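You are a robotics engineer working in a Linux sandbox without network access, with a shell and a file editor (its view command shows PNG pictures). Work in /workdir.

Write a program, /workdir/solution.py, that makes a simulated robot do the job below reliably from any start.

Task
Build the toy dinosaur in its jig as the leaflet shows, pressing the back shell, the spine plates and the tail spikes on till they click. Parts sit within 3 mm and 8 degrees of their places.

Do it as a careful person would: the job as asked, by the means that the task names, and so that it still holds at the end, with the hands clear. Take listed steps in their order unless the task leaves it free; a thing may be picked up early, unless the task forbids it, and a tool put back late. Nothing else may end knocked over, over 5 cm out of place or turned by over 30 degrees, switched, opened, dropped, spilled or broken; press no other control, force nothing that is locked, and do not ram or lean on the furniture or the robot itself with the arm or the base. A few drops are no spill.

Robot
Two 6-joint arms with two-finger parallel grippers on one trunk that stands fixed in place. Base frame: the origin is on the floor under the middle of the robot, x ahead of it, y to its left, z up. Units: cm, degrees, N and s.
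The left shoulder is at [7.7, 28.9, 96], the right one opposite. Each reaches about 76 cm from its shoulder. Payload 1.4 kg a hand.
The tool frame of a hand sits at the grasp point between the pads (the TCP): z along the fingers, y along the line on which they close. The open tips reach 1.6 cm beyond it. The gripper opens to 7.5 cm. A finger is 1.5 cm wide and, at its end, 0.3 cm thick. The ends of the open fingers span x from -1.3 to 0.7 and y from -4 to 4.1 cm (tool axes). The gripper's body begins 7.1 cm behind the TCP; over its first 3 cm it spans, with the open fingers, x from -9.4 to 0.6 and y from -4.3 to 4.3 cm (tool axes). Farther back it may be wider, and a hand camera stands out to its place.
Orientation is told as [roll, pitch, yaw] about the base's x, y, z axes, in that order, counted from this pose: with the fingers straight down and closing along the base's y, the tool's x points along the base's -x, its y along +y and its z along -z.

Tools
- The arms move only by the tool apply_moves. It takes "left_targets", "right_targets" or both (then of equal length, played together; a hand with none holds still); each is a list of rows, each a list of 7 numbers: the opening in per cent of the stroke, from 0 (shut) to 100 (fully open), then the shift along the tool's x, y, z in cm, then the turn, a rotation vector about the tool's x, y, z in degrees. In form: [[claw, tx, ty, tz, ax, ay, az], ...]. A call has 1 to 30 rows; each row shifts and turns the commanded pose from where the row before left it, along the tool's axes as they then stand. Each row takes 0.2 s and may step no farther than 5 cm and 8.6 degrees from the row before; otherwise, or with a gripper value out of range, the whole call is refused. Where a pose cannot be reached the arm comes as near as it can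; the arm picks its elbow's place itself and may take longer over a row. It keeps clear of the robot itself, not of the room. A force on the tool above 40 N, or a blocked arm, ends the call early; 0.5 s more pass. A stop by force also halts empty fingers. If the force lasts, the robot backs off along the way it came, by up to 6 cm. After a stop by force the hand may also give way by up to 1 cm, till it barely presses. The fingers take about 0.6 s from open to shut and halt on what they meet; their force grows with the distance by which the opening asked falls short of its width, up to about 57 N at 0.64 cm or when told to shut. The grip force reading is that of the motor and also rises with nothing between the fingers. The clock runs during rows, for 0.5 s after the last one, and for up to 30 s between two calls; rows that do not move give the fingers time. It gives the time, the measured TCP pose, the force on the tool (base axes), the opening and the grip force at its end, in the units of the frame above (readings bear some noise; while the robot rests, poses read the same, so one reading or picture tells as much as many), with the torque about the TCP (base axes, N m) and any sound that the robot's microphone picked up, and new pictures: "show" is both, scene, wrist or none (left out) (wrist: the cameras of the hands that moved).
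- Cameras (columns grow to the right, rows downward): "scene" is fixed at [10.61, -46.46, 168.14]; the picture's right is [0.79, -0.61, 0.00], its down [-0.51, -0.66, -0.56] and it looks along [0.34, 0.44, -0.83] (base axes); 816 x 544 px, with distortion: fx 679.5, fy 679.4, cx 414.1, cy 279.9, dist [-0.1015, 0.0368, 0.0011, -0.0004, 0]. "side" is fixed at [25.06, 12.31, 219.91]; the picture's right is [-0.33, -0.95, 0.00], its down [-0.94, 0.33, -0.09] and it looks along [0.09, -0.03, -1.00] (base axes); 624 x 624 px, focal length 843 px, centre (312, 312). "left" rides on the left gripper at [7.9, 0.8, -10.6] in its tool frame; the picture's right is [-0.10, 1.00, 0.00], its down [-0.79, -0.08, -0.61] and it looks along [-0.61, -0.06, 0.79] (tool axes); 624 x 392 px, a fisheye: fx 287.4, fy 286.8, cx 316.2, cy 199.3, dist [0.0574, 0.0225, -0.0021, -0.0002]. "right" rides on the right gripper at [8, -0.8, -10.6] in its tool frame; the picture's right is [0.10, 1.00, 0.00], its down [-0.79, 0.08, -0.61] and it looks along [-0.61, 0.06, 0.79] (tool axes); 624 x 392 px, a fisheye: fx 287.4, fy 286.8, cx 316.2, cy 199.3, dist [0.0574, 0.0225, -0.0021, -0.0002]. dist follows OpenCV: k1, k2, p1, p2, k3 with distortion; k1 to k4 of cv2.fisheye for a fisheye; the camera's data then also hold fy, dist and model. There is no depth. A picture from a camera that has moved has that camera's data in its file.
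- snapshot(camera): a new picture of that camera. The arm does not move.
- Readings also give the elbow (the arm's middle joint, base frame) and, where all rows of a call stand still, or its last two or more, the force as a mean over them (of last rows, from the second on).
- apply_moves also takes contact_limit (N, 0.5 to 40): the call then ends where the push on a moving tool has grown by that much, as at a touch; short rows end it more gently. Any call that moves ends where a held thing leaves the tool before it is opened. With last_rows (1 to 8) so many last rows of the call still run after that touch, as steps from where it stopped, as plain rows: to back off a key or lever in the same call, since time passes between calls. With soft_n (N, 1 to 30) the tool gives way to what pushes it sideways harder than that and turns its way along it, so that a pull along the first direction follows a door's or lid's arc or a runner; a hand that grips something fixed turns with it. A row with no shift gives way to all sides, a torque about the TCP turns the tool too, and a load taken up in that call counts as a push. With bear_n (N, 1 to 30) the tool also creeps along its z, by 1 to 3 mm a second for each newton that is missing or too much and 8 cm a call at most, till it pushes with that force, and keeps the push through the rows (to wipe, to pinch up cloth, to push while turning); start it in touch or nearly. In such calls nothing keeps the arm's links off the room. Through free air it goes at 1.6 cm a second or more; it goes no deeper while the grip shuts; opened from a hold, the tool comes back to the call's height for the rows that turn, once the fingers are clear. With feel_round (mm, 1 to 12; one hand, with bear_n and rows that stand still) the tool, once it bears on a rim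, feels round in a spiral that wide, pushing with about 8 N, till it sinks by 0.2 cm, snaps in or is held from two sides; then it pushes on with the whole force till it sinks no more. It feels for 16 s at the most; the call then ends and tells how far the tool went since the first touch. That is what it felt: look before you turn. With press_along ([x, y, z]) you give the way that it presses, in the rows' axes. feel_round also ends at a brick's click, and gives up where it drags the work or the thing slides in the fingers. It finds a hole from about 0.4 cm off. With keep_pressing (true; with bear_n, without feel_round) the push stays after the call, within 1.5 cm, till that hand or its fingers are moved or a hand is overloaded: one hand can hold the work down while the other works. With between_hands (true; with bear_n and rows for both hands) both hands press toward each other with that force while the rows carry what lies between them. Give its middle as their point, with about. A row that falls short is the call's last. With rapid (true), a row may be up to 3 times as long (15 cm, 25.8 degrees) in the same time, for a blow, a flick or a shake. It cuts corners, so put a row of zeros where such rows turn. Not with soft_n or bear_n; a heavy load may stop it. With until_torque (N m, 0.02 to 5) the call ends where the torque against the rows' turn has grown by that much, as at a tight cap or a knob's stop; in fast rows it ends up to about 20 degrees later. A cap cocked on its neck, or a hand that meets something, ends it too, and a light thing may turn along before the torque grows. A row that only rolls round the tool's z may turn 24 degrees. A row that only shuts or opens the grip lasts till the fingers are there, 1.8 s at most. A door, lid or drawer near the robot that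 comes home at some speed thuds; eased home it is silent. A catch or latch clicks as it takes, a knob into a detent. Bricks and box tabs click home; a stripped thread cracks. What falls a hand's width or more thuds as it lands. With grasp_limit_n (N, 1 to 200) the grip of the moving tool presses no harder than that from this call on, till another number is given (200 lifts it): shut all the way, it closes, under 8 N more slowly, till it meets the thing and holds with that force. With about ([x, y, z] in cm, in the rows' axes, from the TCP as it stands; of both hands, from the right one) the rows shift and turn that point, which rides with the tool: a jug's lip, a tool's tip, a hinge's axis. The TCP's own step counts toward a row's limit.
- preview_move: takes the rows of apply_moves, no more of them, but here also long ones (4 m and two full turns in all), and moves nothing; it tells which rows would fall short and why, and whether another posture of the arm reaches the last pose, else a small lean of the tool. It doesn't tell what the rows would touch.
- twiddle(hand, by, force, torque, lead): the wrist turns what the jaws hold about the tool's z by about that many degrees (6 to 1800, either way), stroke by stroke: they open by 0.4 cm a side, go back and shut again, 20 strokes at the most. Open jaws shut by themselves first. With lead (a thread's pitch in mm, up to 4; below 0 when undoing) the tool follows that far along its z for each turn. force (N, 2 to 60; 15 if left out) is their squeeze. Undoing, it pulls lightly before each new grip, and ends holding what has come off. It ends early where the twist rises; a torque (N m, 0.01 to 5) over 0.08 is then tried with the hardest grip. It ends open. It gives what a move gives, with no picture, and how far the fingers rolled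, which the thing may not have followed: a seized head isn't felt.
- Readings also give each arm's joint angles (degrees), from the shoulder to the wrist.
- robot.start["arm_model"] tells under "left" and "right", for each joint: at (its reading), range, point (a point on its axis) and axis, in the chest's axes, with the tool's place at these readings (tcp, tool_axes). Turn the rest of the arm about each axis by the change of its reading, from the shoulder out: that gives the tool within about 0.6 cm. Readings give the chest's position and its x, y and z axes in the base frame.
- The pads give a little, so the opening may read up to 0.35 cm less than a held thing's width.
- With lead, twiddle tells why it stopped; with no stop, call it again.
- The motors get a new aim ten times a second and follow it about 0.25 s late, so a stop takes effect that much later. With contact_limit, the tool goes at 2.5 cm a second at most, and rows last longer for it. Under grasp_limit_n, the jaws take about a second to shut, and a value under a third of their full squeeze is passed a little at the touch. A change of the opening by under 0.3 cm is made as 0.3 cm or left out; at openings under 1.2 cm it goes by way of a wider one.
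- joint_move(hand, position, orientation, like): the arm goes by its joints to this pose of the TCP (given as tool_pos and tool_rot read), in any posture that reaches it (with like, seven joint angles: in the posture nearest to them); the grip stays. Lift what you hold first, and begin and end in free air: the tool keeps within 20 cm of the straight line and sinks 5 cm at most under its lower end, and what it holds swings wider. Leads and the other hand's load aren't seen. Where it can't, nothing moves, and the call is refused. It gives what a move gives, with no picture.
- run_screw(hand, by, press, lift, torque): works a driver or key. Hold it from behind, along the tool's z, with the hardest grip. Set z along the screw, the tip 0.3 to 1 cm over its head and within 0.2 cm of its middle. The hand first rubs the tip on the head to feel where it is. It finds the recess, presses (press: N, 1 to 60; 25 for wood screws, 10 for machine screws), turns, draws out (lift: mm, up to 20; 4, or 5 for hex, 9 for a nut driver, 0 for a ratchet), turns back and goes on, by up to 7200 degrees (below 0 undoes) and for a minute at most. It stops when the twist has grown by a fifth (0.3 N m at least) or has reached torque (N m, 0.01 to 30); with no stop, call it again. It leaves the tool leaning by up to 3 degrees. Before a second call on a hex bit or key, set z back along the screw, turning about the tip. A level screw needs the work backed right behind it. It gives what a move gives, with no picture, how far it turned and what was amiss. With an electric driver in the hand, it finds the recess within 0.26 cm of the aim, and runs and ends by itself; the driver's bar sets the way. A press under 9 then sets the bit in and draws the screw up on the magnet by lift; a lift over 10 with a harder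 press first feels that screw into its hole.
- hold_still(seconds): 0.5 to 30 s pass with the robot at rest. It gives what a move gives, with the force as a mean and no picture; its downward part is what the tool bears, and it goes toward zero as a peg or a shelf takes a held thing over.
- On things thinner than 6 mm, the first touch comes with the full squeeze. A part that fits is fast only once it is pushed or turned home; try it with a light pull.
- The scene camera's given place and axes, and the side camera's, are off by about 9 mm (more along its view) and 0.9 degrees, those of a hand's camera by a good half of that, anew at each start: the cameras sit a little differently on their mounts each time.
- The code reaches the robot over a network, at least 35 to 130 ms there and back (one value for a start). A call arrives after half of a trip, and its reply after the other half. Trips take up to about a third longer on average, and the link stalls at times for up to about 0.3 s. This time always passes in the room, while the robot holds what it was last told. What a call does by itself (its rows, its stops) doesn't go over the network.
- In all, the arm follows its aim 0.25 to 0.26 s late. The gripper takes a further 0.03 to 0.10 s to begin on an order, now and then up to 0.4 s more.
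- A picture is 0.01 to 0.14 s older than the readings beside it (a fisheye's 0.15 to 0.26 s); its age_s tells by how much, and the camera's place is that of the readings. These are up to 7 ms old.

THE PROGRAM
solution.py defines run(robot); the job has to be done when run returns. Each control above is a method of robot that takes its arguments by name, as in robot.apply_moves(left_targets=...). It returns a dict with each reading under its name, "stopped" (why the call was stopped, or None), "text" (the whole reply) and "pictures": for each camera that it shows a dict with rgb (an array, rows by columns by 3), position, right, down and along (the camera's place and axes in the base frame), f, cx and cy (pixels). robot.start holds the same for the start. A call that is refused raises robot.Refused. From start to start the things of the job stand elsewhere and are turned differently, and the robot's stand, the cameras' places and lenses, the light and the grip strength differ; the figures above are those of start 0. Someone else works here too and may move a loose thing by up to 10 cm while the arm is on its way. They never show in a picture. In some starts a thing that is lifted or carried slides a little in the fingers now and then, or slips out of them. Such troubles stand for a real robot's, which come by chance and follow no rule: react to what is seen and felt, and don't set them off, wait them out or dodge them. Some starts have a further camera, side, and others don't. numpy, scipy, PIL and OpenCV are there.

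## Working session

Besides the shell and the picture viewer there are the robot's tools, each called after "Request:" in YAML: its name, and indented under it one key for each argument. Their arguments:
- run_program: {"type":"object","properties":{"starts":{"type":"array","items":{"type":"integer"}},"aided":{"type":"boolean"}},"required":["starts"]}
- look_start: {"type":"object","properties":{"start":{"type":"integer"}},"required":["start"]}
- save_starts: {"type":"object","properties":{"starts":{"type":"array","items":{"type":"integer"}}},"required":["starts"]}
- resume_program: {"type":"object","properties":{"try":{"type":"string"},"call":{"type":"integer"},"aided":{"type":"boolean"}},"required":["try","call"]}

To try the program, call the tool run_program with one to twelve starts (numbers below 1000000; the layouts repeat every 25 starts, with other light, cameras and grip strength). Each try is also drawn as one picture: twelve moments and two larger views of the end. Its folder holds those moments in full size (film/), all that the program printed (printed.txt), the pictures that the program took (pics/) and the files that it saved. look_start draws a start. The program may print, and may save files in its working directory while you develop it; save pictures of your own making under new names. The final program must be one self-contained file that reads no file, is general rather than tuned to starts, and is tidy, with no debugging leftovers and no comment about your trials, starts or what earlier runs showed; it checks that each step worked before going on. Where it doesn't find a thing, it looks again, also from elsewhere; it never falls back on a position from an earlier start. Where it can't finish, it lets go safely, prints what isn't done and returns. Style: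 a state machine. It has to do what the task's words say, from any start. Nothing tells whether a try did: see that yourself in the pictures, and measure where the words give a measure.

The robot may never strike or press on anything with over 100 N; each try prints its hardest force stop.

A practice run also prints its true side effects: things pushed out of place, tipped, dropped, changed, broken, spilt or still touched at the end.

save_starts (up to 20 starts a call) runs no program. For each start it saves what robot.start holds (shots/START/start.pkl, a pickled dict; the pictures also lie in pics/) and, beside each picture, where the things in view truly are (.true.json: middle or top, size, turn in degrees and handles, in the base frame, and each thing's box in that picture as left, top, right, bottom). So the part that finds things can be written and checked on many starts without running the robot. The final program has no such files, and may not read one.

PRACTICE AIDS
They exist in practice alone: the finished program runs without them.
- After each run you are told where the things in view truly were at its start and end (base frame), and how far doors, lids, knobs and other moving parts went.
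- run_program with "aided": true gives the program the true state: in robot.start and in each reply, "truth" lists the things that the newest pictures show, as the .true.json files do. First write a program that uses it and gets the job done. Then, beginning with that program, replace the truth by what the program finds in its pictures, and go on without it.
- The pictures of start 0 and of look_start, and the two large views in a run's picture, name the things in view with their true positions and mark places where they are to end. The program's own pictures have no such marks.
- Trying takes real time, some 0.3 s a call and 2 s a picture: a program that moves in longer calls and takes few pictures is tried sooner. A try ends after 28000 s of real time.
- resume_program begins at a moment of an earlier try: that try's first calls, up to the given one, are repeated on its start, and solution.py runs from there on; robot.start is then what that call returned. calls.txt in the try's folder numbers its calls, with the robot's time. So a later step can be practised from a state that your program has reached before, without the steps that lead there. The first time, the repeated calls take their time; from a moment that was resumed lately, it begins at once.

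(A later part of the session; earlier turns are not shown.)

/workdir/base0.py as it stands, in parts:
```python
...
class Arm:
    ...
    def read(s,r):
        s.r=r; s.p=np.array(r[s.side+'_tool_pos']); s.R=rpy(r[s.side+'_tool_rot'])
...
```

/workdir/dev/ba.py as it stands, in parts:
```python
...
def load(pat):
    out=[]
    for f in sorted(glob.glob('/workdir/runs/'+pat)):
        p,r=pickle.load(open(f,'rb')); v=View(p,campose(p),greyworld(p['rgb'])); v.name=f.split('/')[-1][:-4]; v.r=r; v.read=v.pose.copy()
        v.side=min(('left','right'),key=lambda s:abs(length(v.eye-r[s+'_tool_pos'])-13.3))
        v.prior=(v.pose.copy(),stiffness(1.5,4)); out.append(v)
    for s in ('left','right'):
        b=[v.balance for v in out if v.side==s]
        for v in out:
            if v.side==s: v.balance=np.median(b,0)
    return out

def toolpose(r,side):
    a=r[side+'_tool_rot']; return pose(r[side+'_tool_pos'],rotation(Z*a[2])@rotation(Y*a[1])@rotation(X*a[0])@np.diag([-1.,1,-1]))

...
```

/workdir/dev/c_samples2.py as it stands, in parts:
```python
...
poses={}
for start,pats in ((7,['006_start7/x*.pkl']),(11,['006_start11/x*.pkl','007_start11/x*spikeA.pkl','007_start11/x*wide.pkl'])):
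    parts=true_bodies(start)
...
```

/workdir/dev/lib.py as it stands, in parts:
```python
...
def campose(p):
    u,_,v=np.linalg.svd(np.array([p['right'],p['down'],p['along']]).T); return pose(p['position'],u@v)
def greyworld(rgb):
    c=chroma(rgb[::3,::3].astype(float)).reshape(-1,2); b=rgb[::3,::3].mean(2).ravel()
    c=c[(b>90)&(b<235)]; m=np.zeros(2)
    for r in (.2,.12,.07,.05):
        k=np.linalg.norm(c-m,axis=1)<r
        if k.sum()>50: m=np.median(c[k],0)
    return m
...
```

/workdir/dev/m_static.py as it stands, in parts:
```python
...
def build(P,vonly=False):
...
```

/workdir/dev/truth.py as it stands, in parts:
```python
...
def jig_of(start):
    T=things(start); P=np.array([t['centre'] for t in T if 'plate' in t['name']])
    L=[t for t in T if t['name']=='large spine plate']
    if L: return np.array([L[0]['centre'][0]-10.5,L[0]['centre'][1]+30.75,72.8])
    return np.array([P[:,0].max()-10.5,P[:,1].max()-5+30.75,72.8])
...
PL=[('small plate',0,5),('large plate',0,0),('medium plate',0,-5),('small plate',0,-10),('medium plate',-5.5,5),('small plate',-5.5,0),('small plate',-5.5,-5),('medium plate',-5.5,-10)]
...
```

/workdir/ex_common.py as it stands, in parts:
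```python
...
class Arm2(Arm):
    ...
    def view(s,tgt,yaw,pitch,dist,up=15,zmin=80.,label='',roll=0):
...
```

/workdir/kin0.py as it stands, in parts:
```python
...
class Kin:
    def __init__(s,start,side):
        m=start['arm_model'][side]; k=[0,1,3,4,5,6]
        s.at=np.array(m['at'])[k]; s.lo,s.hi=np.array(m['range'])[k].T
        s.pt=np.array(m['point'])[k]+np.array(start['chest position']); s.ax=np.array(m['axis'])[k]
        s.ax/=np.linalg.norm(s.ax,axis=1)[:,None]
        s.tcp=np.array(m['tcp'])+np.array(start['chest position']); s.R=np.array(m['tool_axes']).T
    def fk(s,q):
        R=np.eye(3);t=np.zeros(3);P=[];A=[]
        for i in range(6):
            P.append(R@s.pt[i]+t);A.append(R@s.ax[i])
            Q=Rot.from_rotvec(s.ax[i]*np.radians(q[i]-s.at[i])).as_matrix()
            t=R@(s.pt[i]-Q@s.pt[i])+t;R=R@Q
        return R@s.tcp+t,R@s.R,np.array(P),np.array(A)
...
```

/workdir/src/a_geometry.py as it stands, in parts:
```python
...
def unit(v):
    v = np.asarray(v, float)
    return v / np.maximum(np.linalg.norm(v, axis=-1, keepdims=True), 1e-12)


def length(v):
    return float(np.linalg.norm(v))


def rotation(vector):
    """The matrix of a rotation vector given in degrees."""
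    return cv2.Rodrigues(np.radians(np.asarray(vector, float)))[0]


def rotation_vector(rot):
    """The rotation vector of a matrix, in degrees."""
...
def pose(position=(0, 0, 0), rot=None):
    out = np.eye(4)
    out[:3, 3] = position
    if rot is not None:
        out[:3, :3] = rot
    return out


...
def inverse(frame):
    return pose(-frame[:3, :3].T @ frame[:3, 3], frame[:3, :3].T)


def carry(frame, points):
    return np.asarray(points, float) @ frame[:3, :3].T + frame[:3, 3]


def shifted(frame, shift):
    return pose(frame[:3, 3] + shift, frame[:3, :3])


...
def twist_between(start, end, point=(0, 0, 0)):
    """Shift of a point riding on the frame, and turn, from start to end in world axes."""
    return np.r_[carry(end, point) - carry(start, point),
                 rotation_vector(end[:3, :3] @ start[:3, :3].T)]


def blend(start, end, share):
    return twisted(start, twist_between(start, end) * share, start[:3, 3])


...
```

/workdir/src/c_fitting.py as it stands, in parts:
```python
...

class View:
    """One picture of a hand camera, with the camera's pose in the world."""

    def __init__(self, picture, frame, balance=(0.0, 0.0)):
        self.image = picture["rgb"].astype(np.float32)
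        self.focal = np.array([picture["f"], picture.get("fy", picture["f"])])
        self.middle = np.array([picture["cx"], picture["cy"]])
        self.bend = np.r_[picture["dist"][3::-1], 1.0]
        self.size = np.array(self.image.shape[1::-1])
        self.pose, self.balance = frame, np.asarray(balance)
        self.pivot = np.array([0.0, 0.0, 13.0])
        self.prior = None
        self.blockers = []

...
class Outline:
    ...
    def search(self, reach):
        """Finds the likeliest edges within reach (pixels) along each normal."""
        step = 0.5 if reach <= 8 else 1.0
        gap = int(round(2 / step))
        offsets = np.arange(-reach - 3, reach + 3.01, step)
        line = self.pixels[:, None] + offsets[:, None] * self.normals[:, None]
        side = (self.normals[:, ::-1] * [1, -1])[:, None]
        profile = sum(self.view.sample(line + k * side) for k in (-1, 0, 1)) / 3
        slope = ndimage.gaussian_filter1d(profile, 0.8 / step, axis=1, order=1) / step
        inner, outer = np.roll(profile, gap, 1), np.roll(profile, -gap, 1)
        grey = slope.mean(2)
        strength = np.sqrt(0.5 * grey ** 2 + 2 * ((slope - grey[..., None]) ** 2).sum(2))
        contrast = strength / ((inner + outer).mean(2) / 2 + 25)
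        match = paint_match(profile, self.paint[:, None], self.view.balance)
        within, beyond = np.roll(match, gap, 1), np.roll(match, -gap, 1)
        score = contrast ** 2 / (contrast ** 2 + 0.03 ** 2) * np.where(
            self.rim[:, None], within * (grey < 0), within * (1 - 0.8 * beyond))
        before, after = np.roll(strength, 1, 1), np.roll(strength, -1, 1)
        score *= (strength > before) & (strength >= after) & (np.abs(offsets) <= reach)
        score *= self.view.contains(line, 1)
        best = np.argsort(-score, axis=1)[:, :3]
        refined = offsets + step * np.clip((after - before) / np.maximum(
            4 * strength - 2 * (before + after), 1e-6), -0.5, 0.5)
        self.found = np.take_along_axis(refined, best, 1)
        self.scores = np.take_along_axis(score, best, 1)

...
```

View /workdir/v/a.png

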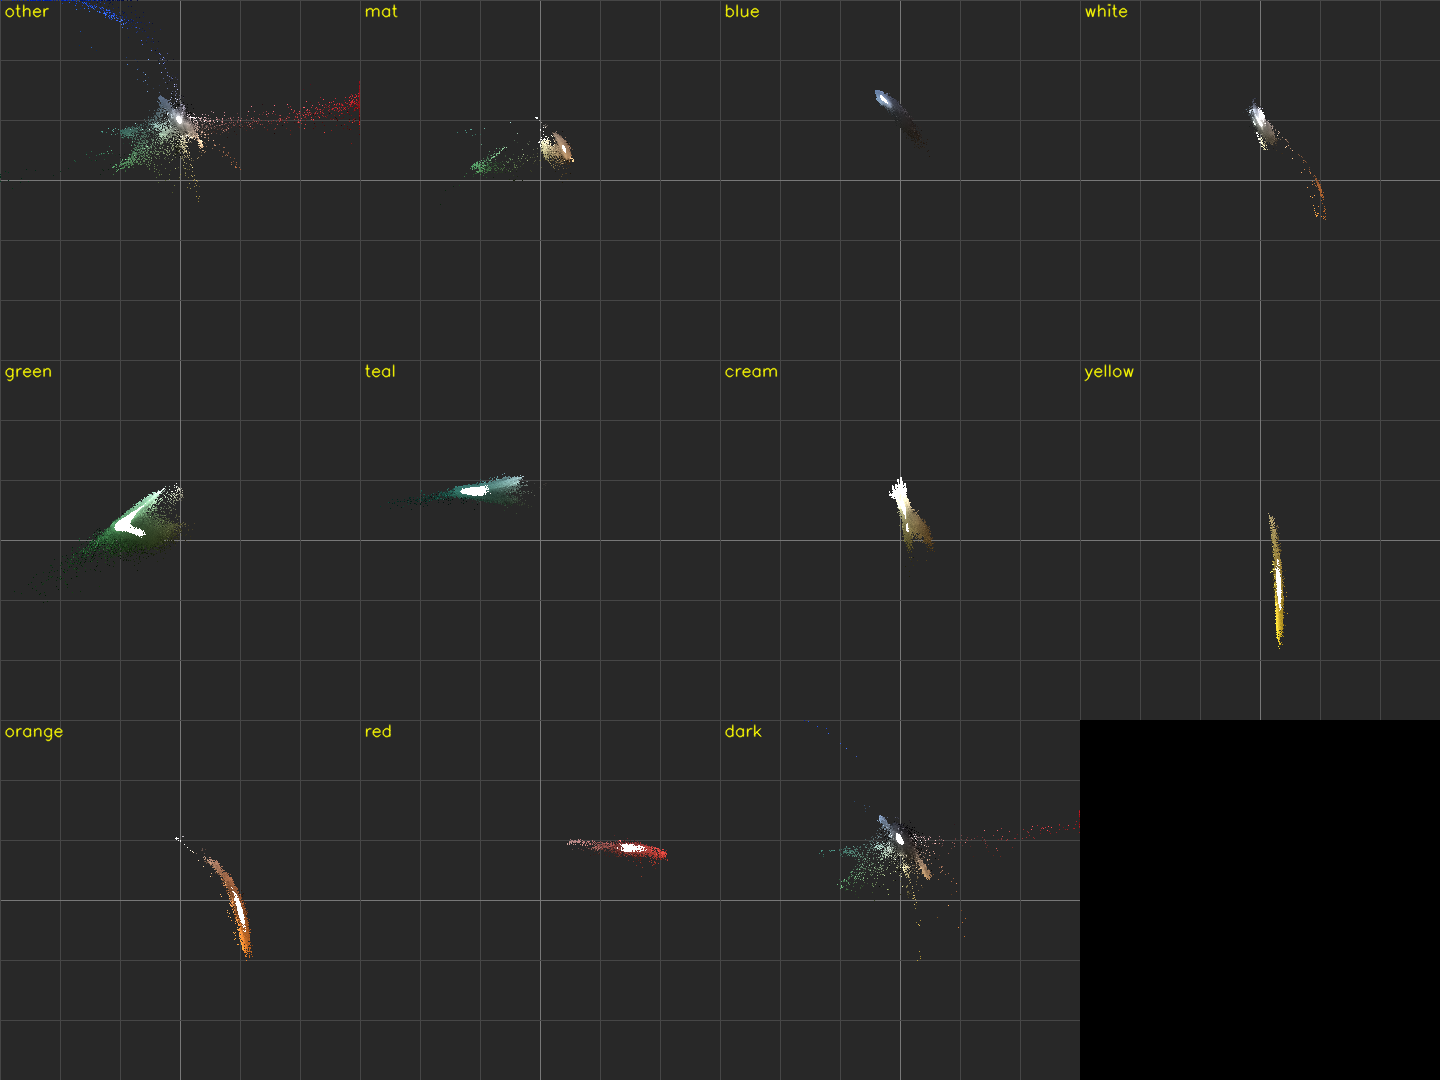

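```bash
cd /workdir && cat > src/b0_paints.py <<'E'


# ---------------------------------------------------------------- colours

MAT, BLUE, WHITE, GREEN, TEAL, CREAM, YELLOW, ORANGE, RED, DARK = range(10)
# Per paint, the corners of the region of log(red / green), log(blue / green) that it shows in any light.
PAINT_REGIONS = [
    [(0.15, -0.17), (0.21, -0.22), (0.23, -0.3), (0.17, -0.26)], [(-0.18, 0.23), (-0.15, 0.13), (-0.05, 0.08)],
    [(-0.03, 0.03), (0.05, -0.08), (0, -0.05)], [(-0.2, -0.17), (-0.55, -0.42), (-0.75, -0.75), (-0.11, -0.42)],
    [(-0.2, -0.02), (-0.8, -0.11), (-0.8, -0.17), (-0.22, -0.13)], [(-0.01, -0.12), (0.05, -0.5), (0.16, -0.47)],
    [(0.11, -0.5), (0.15, -0.5), (0.19, -1.45), (0.13, -1.45)], [(0.32, -0.26), (0.48, -0.42), (0.6, -1), (0.48, -0.8)],
    [(0.35, -0.02), (1.15, -0.04), (1.15, -0.16)], [(-0.04, 0.06), (0.05, -0.06), (0, 0)]]
MAT_CHROMA = np.array([0.2, -0.24])


def chroma(rgb):
    logs = np.log(np.maximum(rgb, 0) + 10.0)
    return logs[..., ::2] - logs[..., 1:2]


def chroma_cells(values):
    return np.clip(np.asarray(values) * 100 + 150.5, 0, 300).astype(np.int32)


def make_paint_table():
    table = []
    for corners in PAINT_REGIONS:
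        outside = cv2.fillConvexPoly(np.ones((301, 301), np.uint8), cv2.convexHull(chroma_cells(corners)), 0)
        table.append(np.exp(-0.5 * (ndimage.distance_transform_edt(outside.T) / 4.5) ** 2))
    return np.array(table, np.float32)


PAINT_TABLE = make_paint_table()


def paint_match(rgb, paint):
    """How well colours suit a paint, from 0 to 1."""
    cells = chroma_cells(chroma(rgb))
    match = PAINT_TABLE[paint, cells[..., 0], cells[..., 1]]
    return np.where(paint == DARK, match * np.clip((135 - rgb.mean(-1)) / 40, 0, 1), match)
E
python3 - <<'E'
s=open('src/c_fitting.py').read()
s=s.replace("class View:","LENS_CIRCLE = 345\nEDGE_SWELL = 0.3\n\n\nclass View:")
s=s.replace('''        self.image = picture["rgb"].astype(np.float32)\n''','''        gains = np.exp(-np.insert(balance, 1, 0.0)).astype(np.float32)\n        self.image = (picture["rgb"] + np.float32(10)) * gains - 10\n''')
s=s.replace("self.pose, self.balance = frame, np.asarray(balance)","self.pose = frame").replace("paint_match(profile, self.paint[:, None], self.view.balance)","paint_match(profile, self.paint[:, None])")
open('src/c_fitting.py','w').write(s)
s=open('dev/ba.py').read()
s=s.replace("v=View(p,campose(p),greyworld(p['rgb'])); v.name","v=View(p,campose(p)); v.balance=greyworld(p['rgb']); v.p=p; v.name").replace("if v.side==s: v.balance=np.median(b,0)","if v.side==s: v.image=View(v.p,v.pose,np.median(b,0)).image")
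open('dev/ba.py','w').write(s)
import sys; sys.path.insert(0,'dev')
from ba import *
from kin0 import Kin
st=pickle.load(open('shots/7/start.pkl','rb'))
print(st['arm_model']['left'])
for side in ('left','right'):
    K=Kin(st,side); E=[]
    for v in load('006_start7/x*.pkl'):
        if v.side==side:
            q=np.array(v.r[side+'_joint angles'])[[0,1,3,4,5,6]]; t,R,_,_=K.fk(q); E.append(twist_between(pose(t,R),toolpose(v.r,side)))
    print(np.mean(E,0),np.std(E,0))
print({k:v for k,v in v.r.items() if 'right' not in k})
E
```

```text
{'at': [15.22, 12.08, 0.0, 97.61, 70.08, 90.04, 15.09], 'range': [[-148.0, 173.0], [-88.0, 118.0], [0.0, 0.0], [2.0, 175.0], [-88.0, 88.0], [2.0, 178.0], [-118.0, 118.0]], 'point': [[6.0, 30.0, -4.09], [7.93, 29.47, 0.0], [7.93, 29.47, 0.0], [13.26, 28.02, 25.82], [37.47, 21.43, 23.21], [41.31, 20.39, 15.82], [37.51, 21.43, 12.28]], 'axis': [[0.0, 0.0, -1.0], [0.2626, 0.9649, 0.0], [0.0, 0.0, 0.0], [0.2626, 0.9649, 0.0], [0.2626, 0.9649, 0.0], [0.9649, -0.2626, 0.0038], [-0.0039, 0.0003, 1.0]], 'slides': [False, False, False, False, False, False, False], 'tcp': [33.16, 21.43, -0.84], 'tool_axes': [[-1.0, 0.0023, -0.0039], [0.0023, 1.0, -0.0003], [0.0039, -0.0003, -1.0]]}
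[-0.006 -0.    -0.016  0.009  0.005  0.017] [0.023 0.019 0.024 0.032 0.059 0.056]
[-0.022 -0.018 -0.033 -0.005  0.015 -0.028] [0.027 0.028 0.022 0.043 0.052 0.052]
{'stopped': None, 'time': 128.8, 'left_tool_pos': [35.05, 34.92, 91.84], 'left_tool_rot': [-0.2, 0.2, -0.1], 'left_wrist_force': [2.0, 0.9, -0.3], 'left_mean force': [1.39, 0.36, -0.05], 'left_ft_torque': [-0.04, 0.0, -0.06], 'left_width': 7.49, 'left_grasp_force': 0.1, 'left_joint angles': [-8.4, 16.0, 0.0, 100.5, 63.7, 89.9, -8.6], 'left_elbow': [15.2, 31.41, 121.4], 'chest position': [0.01, 0.01, 96.02], 'chest axes': [[1.0, 0.0, 0.0], [0.0, 1.0, 0.0], [0.0, 0.0, 1.0]]}
```

```bash
cd /workdir && cat > src/d_kinematics.py <<'E'


# ---------------------------------------------------------------- kinematics

MOTORS = [0, 1, 3, 4, 5, 6]


def read_pose(reply, side):
    roll, pitch, yaw = reply[side + "_tool_rot"]
    return pose(reply[side + "_tool_pos"],
                rotation(Z * yaw) @ rotation(Y * pitch) @ rotation(X * roll) @ np.diag([-1.0, 1, -1]))


class Chain:
    """One arm's joints in the base frame. Angles and poses may come in batches."""

    def __init__(self, start, side):
        model = start["arm_model"][side]
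        chest = pose(start["chest position"], np.array(start["chest axes"]).T)
        self.home = np.array(model["at"])[MOTORS]
        self.low, self.high = np.array(model["range"])[MOTORS].T
        self.points = carry(chest, np.array(model["point"])[MOTORS])
        self.axes = unit(np.array(model["axis"])[MOTORS] @ chest[:3, :3].T)
        left, _, right = np.linalg.svd(np.array(model["tool_axes"]).T)
        self.tool = chest @ pose(model["tcp"], left @ right)
        self.generators = np.zeros((6, 4, 4))
        for generator, axis, point in zip(self.generators, self.axes, self.points):
            generator[:3, :3] = np.cross(np.eye(3), axis)
            generator[:3, 3] = np.cross(point, axis)

    def links(self, angles):
        """How each of the six links has moved from the home posture."""
        turn = np.radians(angles - self.home)[..., None, None]
        links = np.eye(4) + np.sin(turn) * self.generators + (1 - np.cos(turn)) * (self.generators @ self.generators)
        for k in range(1, 6):
            links[..., k, :, :] = links[..., k - 1, :, :] @ links[..., k, :, :]
        return links

    def forward(self, angles):
        return self.links(angles)[..., 5, :, :] @ self.tool

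    def joints(self, angles):
        """The tool's pose, and a point on and the direction of each joint's axis."""
        links = self.links(angles)
        points = (links[..., :3, :3] @ self.points[..., None])[..., 0] + links[..., :3, 3]
        return links[..., 5, :, :] @ self.tool, points, (links[..., :3, :3] @ self.axes[..., None])[..., 0]

    def jacobian(self, angles):
        """The tool's pose, and its shift (cm) and turn (degrees) per degree of each joint."""
        tool, points, axes = self.joints(angles)
        shift = np.radians(np.cross(axes, tool[..., None, :3, 3] - points))
        return tool, np.concatenate([shift, axes], -1).swapaxes(-1, -2)

    def solve(self, goal, angles=None, rounds=14):
        """Joint angles for the goal, and by how much (about in cm) they miss it."""
        if angles is None:
            angles = self.first_guess(goal)
        scale = np.array([1, 1, 1, 0.3, 0.3, 0.3])
        for _ in range(rounds):
            tool, jacobian = self.jacobian(angles)
            turn = np.cross(tool[..., :3, :3], goal[..., :3, :3], axis=-2).sum(-1) / 2
            miss = np.concatenate([goal[..., :3, 3] - tool[..., :3, 3], np.degrees(turn)], -1) * scale
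            if np.abs(miss).max() < 1e-4:
                break
            across = (jacobian * scale[:, None]).swapaxes(-1, -2)
            step = np.linalg.solve(across @ across.swapaxes(-1, -2) + 2e-5 * np.eye(6), across @ miss[..., None])[..., 0]
            step *= np.minimum(1, 25 / np.maximum(np.abs(step).max(-1, keepdims=True), 1e-9))
            angles = np.clip(angles + step, self.low, self.high)
        flipped = (tool[..., :3, :3] * goal[..., :3, :3]).sum((-1, -2)) < 1
        return angles, np.linalg.norm(miss, axis=-1) + 30 * flipped

    def first_guess(self, goal):
        """A posture near the goal: the arm swung toward the wrist, the hand rolled to suit."""
        wrist = goal[..., :3, 3] - 16.7 * goal[..., :3, 2] - 4.4 * goal[..., :3, 0] - self.points[0]
        swing = np.arctan2(wrist[..., 1], wrist[..., 0])
        angles = np.zeros(swing.shape + (6,)) + [0, 40, 70, 60, 90, 0]
        angles[..., 0] = -np.degrees(swing)
        outward = np.cos(swing) * goal[..., 0, 2] + np.sin(swing) * goal[..., 1, 2]
        angles[..., 3] -= np.degrees(np.arctan2(outward, -goal[..., 2, 2]))
        side = self.forward(angles)[..., :3, 1]
        angles[..., 5] = np.degrees(np.arctan2(-(side * goal[..., :3, 0]).sum(-1), (side * goal[..., :3, 1]).sum(-1))) * -1
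        return np.clip(angles, self.low, self.high)
E
cd dev && cat > reach1.py <<'E'
from truth import *
st=pickle.load(open('../shots/7/start.pkl','rb')); C={s:Chain(st,s) for s in('left','right')}
DOWN=np.diag([-1.,1,-1,1])
if __name__=='__main__':
    K=C['left']; Q=np.random.uniform([-60,0,25,-20,35,-110],[60,70,120,85,145,110],(2000,6)); T=K.forward(Q); t=time.time(); q,m=K.solve(T); print(time.time()-t,(m<.01).mean(),(np.abs(q-Q).max(1)<.1).mean(),np.abs(K.first_guess(T)-Q).mean(0))
    tilts=np.arange(-70,71,10)
    def ok(side,p,lean=0):
        G=np.array([pose(p,rotation(Y*-lean)@rotation(Z*yaw)@rotation(Y*t))@DOWN for yaw in (90,-90) for t in tilts])
        q,m=C[side].solve(G); good=(m<.02)&(q[:,2]>14)&(np.abs(q[:,5])<114)&(np.abs(q[:,3])<85)
        return good
    for j in sorted({tuple(jig_of(s)[:2]) for s in range(25)}):
        j=np.r_[j,72.8]; line=''
        for side in C:
            line+=' '+side[0]+': slots '+''.join('%x'%min(15,ok(side,j+(0,y,z)).sum()) for y,z in ((8.6,9),(4.8,11),(2.4,11.5),(0,11.5),(-2.4,11.5),(-4.8,11),(-8.5,9),(-11.2,8.5)))
            line+=' rack '+''.join('%x'%min(15,ok(side,j+(10.5+dx,-30.75+dy,3.5)).sum()) for _,dx,dy in PL)
        line+=' lean '+','.join(str(next((l for l in range(0,40,2) if ok('right',j+(10.5+dx,-30.75+dy,3.5),l).any()),99)) for _,dx,dy in PL)
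        print(j[:2],line)
E
python3 reach1.py
```

```text
0.07633352279663086 0.7845 0.7885 [  0.048  17.666  23.852  29.058  27.323 109.99 ]
[36.   -0.25]  l: slots baa99887 rack 10003100 r: slots 8899aaff rack ffffffff lean 0,0,0,0,0,0,0,0
[36.    9.75]  l: slots febbbaa9 rack 43105431 r: slots 5677889a rack ffffffff lean 0,0,0,0,0,0,0,0
[36.   14.75]  l: slots fffecbba rack 54316543 r: slots 45567789 rack ffffffff lean 0,0,0,0,0,0,0,0
[36.   19.75]  l: slots fffffecb rack 65437654 r: slots 34455678 rack ffffffff lean 0,0,0,0,0,0,0,0
[ 41.   -15.25]  l: slots 76554433 rack 00000000 r: slots ffffffff rack fffdfffd lean 0,0,0,0,0,0,0,0
[41.    4.75]  l: slots baa99887 rack 10003200 r: slots 6677889f rack ffffffff lean 0,0,0,0,0,0,0,0
[41.    9.75]  l: slots edbaa998 rack 21004320 r: slots 45667789 rack ffffffff lean 0,0,0,0,0,0,0,0
[41.   14.75]  l: slots fffdbaa9 rack 42105432 r: slots 34556678 rack ffffffff lean 0,0,0,0,0,0,0,0
[46.    4.75]  l: slots a9988776 rack 00001000 r: slots 456677cf rack ffffffff lean 0,0,0,0,0,0,0,0
[46.    9.75]  l: slots caa99887 rack 00003100 r: slots 34556678 rack ffffffff lean 0,0,0,0,0,0,0,0
[46.   19.75]  l: slots dddccaa9 rack 32005431 r: slots 12233456 rack ceffffff lean 0,0,0,0,0,0,0,0
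[51.    4.75]  l: slots 88776655 rack 00000000 r: slots 344556df rack 0000ffff lean 6,6,6,6,0,0,0,0
[51.    9.75]  l: slots 98887766 rack 00001000 r: slots 23344569 rack 0000ffff lean 4,6,6,6,0,0,0,0
[51.   14.75]  l: slots b9888877 rack 00002100 r: slots 12233455 rack 0000efff lean 2,4,6,6,0,0,0,0
```

```bash
cd /workdir/dev && sed -i 's/np.arctan2(-(side \* goal\[..., :3, 0\]).sum(-1), (side \* goal\[..., :3, 1\]).sum(-1))) \* -1/np.arctan2(-(side * goal[..., :3, 0]).sum(-1), (side * goal[..., :3, 1]).sum(-1)))/' ../src/d_kinematics.py && sed -i 's/tilts=np.arange(-70,71,10)/tilts=np.arange(-45,46,7.5)/' reach1.py && python3 reach1.py
```

```text
0.06302046775817871 1.0 1.0 [ 0.048 18.022 23.765 28.301 27.905  0.04 ]
[36.   -0.25]  l: slots fa998776 rack 00000000 r: slots 00000056 rack 99878976 lean 0,0,0,0,0,0,0,0
[36.    9.75]  l: slots fffffa99 rack 20003200 r: slots 00000000 rack 87997689 lean 0,0,0,0,0,0,0,0
[36.   14.75]  l: slots ffffffda rack 32005320 r: slots 00000000 rack 88797768 lean 0,0,0,0,0,0,0,0
[36.   19.75]  l: slots ffffffff rack 53206532 r: slots 00000000 rack 88875776 lean 0,0,0,0,0,0,0,0
[ 41.   -15.25]  l: slots 65432210 rack 00000000 r: slots 67876678 rack 78796876 lean 0,0,0,0,0,0,0,0
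[41.    4.75]  l: slots fffc8876 rack 00000000 r: slots 00000106 rack 89987898 lean 0,0,0,0,0,0,0,0
[41.    9.75]  l: slots fffffc88 rack 00002000 r: slots 00000001 rack 88998789 lean 0,0,0,0,0,0,0,0
[41.   14.75]  l: slots ffffffe9 rack 10003200 r: slots 00000000 rack 68898878 lean 0,0,0,0,0,0,0,0
[46.    4.75]  l: slots ffec8654 rack 00000000 r: slots 00002168 rack 48968998 lean 0,0,0,0,0,0,0,0
[46.    9.75]  l: slots ffffed76 rack 00000000 r: slots 00000022 rack 54897899 lean 0,0,0,0,0,0,0,0
[46.   19.75]  l: slots ffffffff rack 00003200 r: slots 00000000 rack 21545678 lean 0,0,0,0,0,0,0,0
[51.    4.75]  l: slots ffdba433 rack 00000000 r: slots 00012284 rack 00007898 lean 6,6,6,6,0,0,0,0
[51.    9.75]  l: slots ffffdc94 rack 00000000 r: slots 00000125 rack 00003789 lean 10,6,6,6,0,0,0,0
[51.   14.75]  l: slots ffffffda rack 00000000 r: slots 00000001 rack 00003378 lean 10,10,6,6,0,0,0,0
```

```bash
cd /workdir/dev && python3 - <<'E'
s=open('../src/d_kinematics.py').read()
a=s.index("        angles[..., 0] = -np.degrees(swing)"); 
s=s[:a]+'''        angles[..., 0] = np.degrees(swing) * np.sign(self.axes[0, 2])
        outward = np.cos(swing) * goal[..., 0, 2] + np.sin(swing) * goal[..., 1, 2]
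        angles[..., 3] -= np.degrees(np.arctan2(outward, -goal[..., 2, 2]))
        tool, _, axes = self.joints(angles)
        sine = (np.cross(tool[..., :3, 1], goal[..., :3, 1]) * axes[..., 5, :]).sum(-1)
        angles[..., 5] = np.degrees(np.arctan2(sine, (tool[..., :3, 1] * goal[..., :3, 1]).sum(-1)))
        return np.clip(angles, self.low, self.high)
'''
open('../src/d_kinematics.py','w').write(s)
E
sed -i "s/K=C\['left'\]/K=C['right']/" reach1.py; python3 reach1.py
```

```text
0.05465579032897949 1.0 1.0 [ 0.044 17.663 23.82  27.874 27.642  3.366]
[36.   -0.25]  l: slots fa998776 rack 00000000 r: slots 78899aff rack ffffffff lean 0,0,0,0,0,0,0,0
[36.    9.75]  l: slots fffffa99 rack 20003200 r: slots 45567799 rack ffffffff lean 0,0,0,0,0,0,0,0
[36.   14.75]  l: slots ffffffda rack 32005320 r: slots 23445678 rack ffffffff lean 0,0,0,0,0,0,0,0
[36.   19.75]  l: slots ffffffff rack 53206532 r: slots 12234467 rack ffffefff lean 0,0,0,0,0,0,0,0
[ 41.   -15.25]  l: slots 65432210 rack 00000000 r: slots ffffffff rack fffcfffc lean 0,0,0,0,0,0,0,0
[41.    4.75]  l: slots fffc8876 rack 00000000 r: slots 4566789f rack ffffffff lean 0,0,0,0,0,0,0,0
[41.    9.75]  l: slots fffffc88 rack 00002000 r: slots 23455688 rack ffffffff lean 0,0,0,0,0,0,0,0
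[41.   14.75]  l: slots ffffffe9 rack 10003200 r: slots 12334567 rack ffffffff lean 0,0,0,0,0,0,0,0
[46.    4.75]  l: slots ffec8654 rack 00000000 r: slots 234556ce rack ffffffff lean 0,0,0,0,0,0,0,0
[46.    9.75]  l: slots ffffed76 rack 00000000 r: slots 12334567 rack ffffffff lean 0,0,0,0,0,0,0,0
[46.   19.75]  l: slots ffffffff rack 00003200 r: slots 00001234 rack 9cffefff lean 0,0,0,0,0,0,0,0
[51.    4.75]  l: slots ffdba433 rack 00000000 r: slots 112334bd rack 0000ffff lean 6,6,6,6,0,0,0,0
[51.    9.75]  l: slots ffffdc94 rack 00000000 r: slots 00112349 rack 0000ffff lean 4,6,6,6,0,0,0,0
[51.   14.75]  l: slots ffffffda rack 00000000 r: slots 00001133 rack 0000dfff lean 6,4,6,6,0,0,0,0
```

```bash
cd /workdir
cat > build.sh <<'E'
cd /workdir; cat src/*.py > solution.py; [ -n "$1" ] && cat "$@" >> solution.py; python3 -c "import ast;ast.parse(open('/workdir/solution.py').read())"; wc -l solution.py
E
mkdir -p ex; cat > ex/e1.py <<'E'

import pickle
DOWN=np.diag([-1.,1,-1,1])
LOG=[]
class A:
    def __init__(s,robot,side):
        s.robot,s.side=robot,side; s.K=Chain(robot.start,side); s.aim=read_pose(robot.start,side); s.claw=100
    def rows(s,goal):
        tw=twist_between(s.aim,goal); n=int(max(1,np.ceil(length(tw[:3])/3),np.ceil(length(tw[3:])/7.5))); rows=[]; a=s.aim
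        for k in range(n):
            b=blend(s.aim,goal,(k+1)/n); d=inverse(a)@b; rows.append([s.claw,*map(float,d[:3,3]),*map(float,rotation_vector(d[:3,:3]))]); a=b
        return rows
    def go(s,goal,label,rest=2,**k):
        r=s.robot.apply_moves(**{s.side+'_targets':s.rows(goal)+[[s.claw,0,0,0,0,0,0]]*rest},**k); s.aim=goal; s.log(label,r); return r
    def log(s,label,r):
        s.r=r; LOG.append((s.side,label,s.aim,{k:v for k,v in r.items() if k!='pictures'},r.get('pictures',{}).get(s.side)))
    def jump(s,T):
        from scipy.spatial.transform import Rotation as Rot
        r=s.robot.joint_move(hand=s.side,position=list(map(float,T[:3,3])),orientation=list(map(float,Rot.from_matrix((T@DOWN)[:3,:3]).as_euler('xyz',degrees=True)))); s.aim=T; s.log('jump',r)
def run(robot):
    for side,p,yaw,pitch in (('left',(38,14,86),-60,-10),('right',(42,-12,84),50,-20)):
        a=A(robot,side); T=pose(p,rotation(Z*yaw)@rotation(Y*pitch))@DOWN; home=a.aim
        a.jump(T); q=a.K.solve(T)[0]
        for k,d in enumerate([.15]*10+[-.15]*20+[.15]*14):
            q=q+d*np.array([1,1,1,2,2,2]); a.go(a.K.forward(q),'stair',show='wrist' if k%3==0 and side=='left' else 'none')
        for k in range(3): a.log('still',robot.hold_still(seconds=2))
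        for k in range(16):
            q=q+np.random.uniform(-1.5,1.5,6); a.go(a.K.forward(q),'rand',rest=0)
        if side=='right':
            T=pose((46,-3,78),rotation(Z*40))@DOWN; a.claw=0; a.go(shifted(T,Z*6),'over'); a.go(T,'over',show='wrist')
            r=a.go(shifted(T,Z*-6),'touch',contact_limit=4,rest=0,show='wrist'); print(r['text'])
            for k in range(3): a.go(a.aim,'after',show='none')
            for k in range(6): a.go(shifted(a.aim,Z*-.3),'press',show='wrist' if k%2 else 'none')
            for k in range(9): a.go(shifted(a.aim,Z*.3),'ease',show='wrist' if k%3==2 else 'none')
            r=a.go(a.aim,'bear',rest=12,bear_n=12,show='wrist'); print(r['text'])
            a.go(a.aim,'after')
            a.go(shifted(a.aim,Z*2),'up',show='wrist')
            print(robot.preview_move(right_targets=[[0,0,0,-1,0,0,0]]))
            a.go(shifted(a.aim,Z*10),'up')
        a.jump(home)
    pickle.dump((LOG,{k:v for k,v in robot.start.items() if k!='pictures'}),open('log.pkl','wb'))
E
bash build.sh ex/e1.py
```

```text
729 solution.py
```

Request:
run_program:
  starts: [11]

```text
start 11: the program ran to its end; ended at 189 s after 156 calls; force stops 0; side effects: none; picture: runs/008_start11/film.png
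truly, at the start (base frame, cm): belly shell middle [24.8, 22.1, 74.1], turned -78.0 degrees; dinosaur leg middle [36.2, 39.7, 75.6], turned -87.0 degrees; dinosaur leg middle [19.0, 37.9, 75.6], turned 31.0 degrees; dinosaur leg middle [49.1, 13.4, 75.6], turned 125.0 degrees; dinosaur leg middle [46.3, 24.0, 75.6], turned -111.0 degrees; dinosaur head middle [28.3, -21.8, 74.1], turned -104.0 degrees; dinosaur tail middle [25.2, -1.1, 74.1], turned -111.0 degrees; back shell middle [47.9, 36.4, 74.9], turned -103.0 degrees; small spine plate middle [41.0, -21.0, 74.6], turned -90.0 degrees; medium spine plate middle [41.0, -31.0, 74.9], turned -90.0 degrees; large spine plate middle [46.5, -21.0, 75.2], turned -90.0 degrees; medium spine plate middle [41.0, -16.0, 74.9], turned -90.0 degrees; small spine plate middle [46.5, -16.0, 74.6], turned -90.0 degrees; medium spine plate middle [46.5, -26.0, 74.9], turned -90.0 degrees; small spine plate middle [41.0, -26.0, 74.6], turned -90.0 degrees; small spine plate middle [46.5, -31.0, 74.6], turned -90.0 degrees
truly, at the end (base frame, cm): belly shell middle [24.8, 22.1, 74.1], turned -78.0 degrees; dinosaur leg middle [36.2, 39.7, 75.6], turned -87.0 degrees; dinosaur leg middle [19.0, 37.9, 75.6], turned 31.0 degrees; dinosaur leg middle [49.1, 13.4, 75.6], turned 125.0 degrees; dinosaur leg middle [46.3, 24.0, 75.6], turned -111.0 degrees; dinosaur head middle [28.3, -21.8, 74.1], turned -104.0 degrees; dinosaur tail middle [25.2, -1.1, 74.1], turned -111.0 degrees; back shell middle [47.9, 36.4, 74.9], turned -103.0 degrees; small spine plate middle [41.0, -21.0, 74.6], turned -90.0 degrees; medium spine plate middle [41.0, -31.0, 74.9], turned -90.0 degrees; large spine plate middle [46.5, -21.0, 75.2],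 turned -90.0 degrees; medium spine plate middle [41.0, -16.0, 74.9], turned -90.0 degrees; small spine plate middle [46.5, -16.0, 74.6], turned -90.0 degrees; medium spine plate middle [46.5, -26.0, 74.9], turned -90.0 degrees; small spine plate middle [41.0, -26.0, 74.6], turned -90.0 degrees; small spine plate middle [46.5, -31.0, 74.6], turned -90.0 degrees
time: 157.6
left_tool_pos: [31.61, 11.32, 99.05]
left_tool_rot: [0.0, -0.9, -0.5]
left_wrist_force: [-0.1, 0.6, -0.6]
left_ft_torque: [0.02, 0.05, -0.01]
left_width: 7.49
left_grasp_force: 0.0
left_joint angles: [32.2, 17.4, 0.0, 81.9, 79.9, 90.5, 31.6]
left_elbow: [14.42, 24.7, 121.19]
right_tool_pos: [45.27, -3.5, 77.27]
right_tool_rot: [0.9, -0.1, 40.6]
right_wrist_force: [-2.8, -2.9, -0.9]
right_ft_torque: [0.03, -0.02, 0.0]
right_width: 0.0
right_grasp_force: 39.8
right_joint angles: [34.3, 70.0, 0.0, 42.3, 67.7, 89.1, -6.4]
right_elbow: [28.12, -14.89, 104.99]
right joints allow a turn about the tool's z of: [120.0, -110.0]
chest position: [0.01, 0.0, 96.0]
chest axes: [[1.0, 0.0, 0.0], [0.0, 1.0, 0.0], [0.0, 0.0, 1.0]]
stopped in row 1 (right hand): the force on the tool changed by as much as was asked; the commanded pose now lies on the row's line, as far along as the tool got
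time: 182.9
left_tool_pos: [31.61, 11.32, 99.05]
left_tool_rot: [0.0, -0.9, -0.5]
left_wrist_force: [0.1, 1.1, 0.3]
left_mean force: [-0.21, -0.15, 0.05]
left_ft_torque: [-0.04, 0.02, 0.03]
left_width: 7.49
left_grasp_force: 0.1
left_joint angles: [32.2, 17.4, 0.0, 81.9, 79.9, 90.5, 31.6]
left_elbow: [14.42, 24.7, 121.19]
right_tool_pos: [46.17, -2.95, 74.51]
right_tool_rot: [0.3, -1.9, 40.6]
right_wrist_force: [-5.9, -3.5, 6.8]
right_mean force: [-0.74, -0.48, 2.95]
right_ft_torque: [0.05, 0.0, 0.02]
right_width: 0.0
right_grasp_force: 39.5
right_joint angles: [34.3, 73.3, 0.0, 41.8, 63.1, 89.5, -6.3]
right_elbow: [28.51, -14.61, 103.59]
right joints allow a turn about the tool's z of: [120.0, -110.0]
chest position: [0.0, 0.0, 96.0]
chest axes: [[1.0, 0.0, 0.0001], [0.0, 1.0, 0.0], [-0.0001, 0.0, 1.0]]
{'stopped': None, 'text': 'every row is in reach', 'every row is in reach': '', 'pictures': {}}
```

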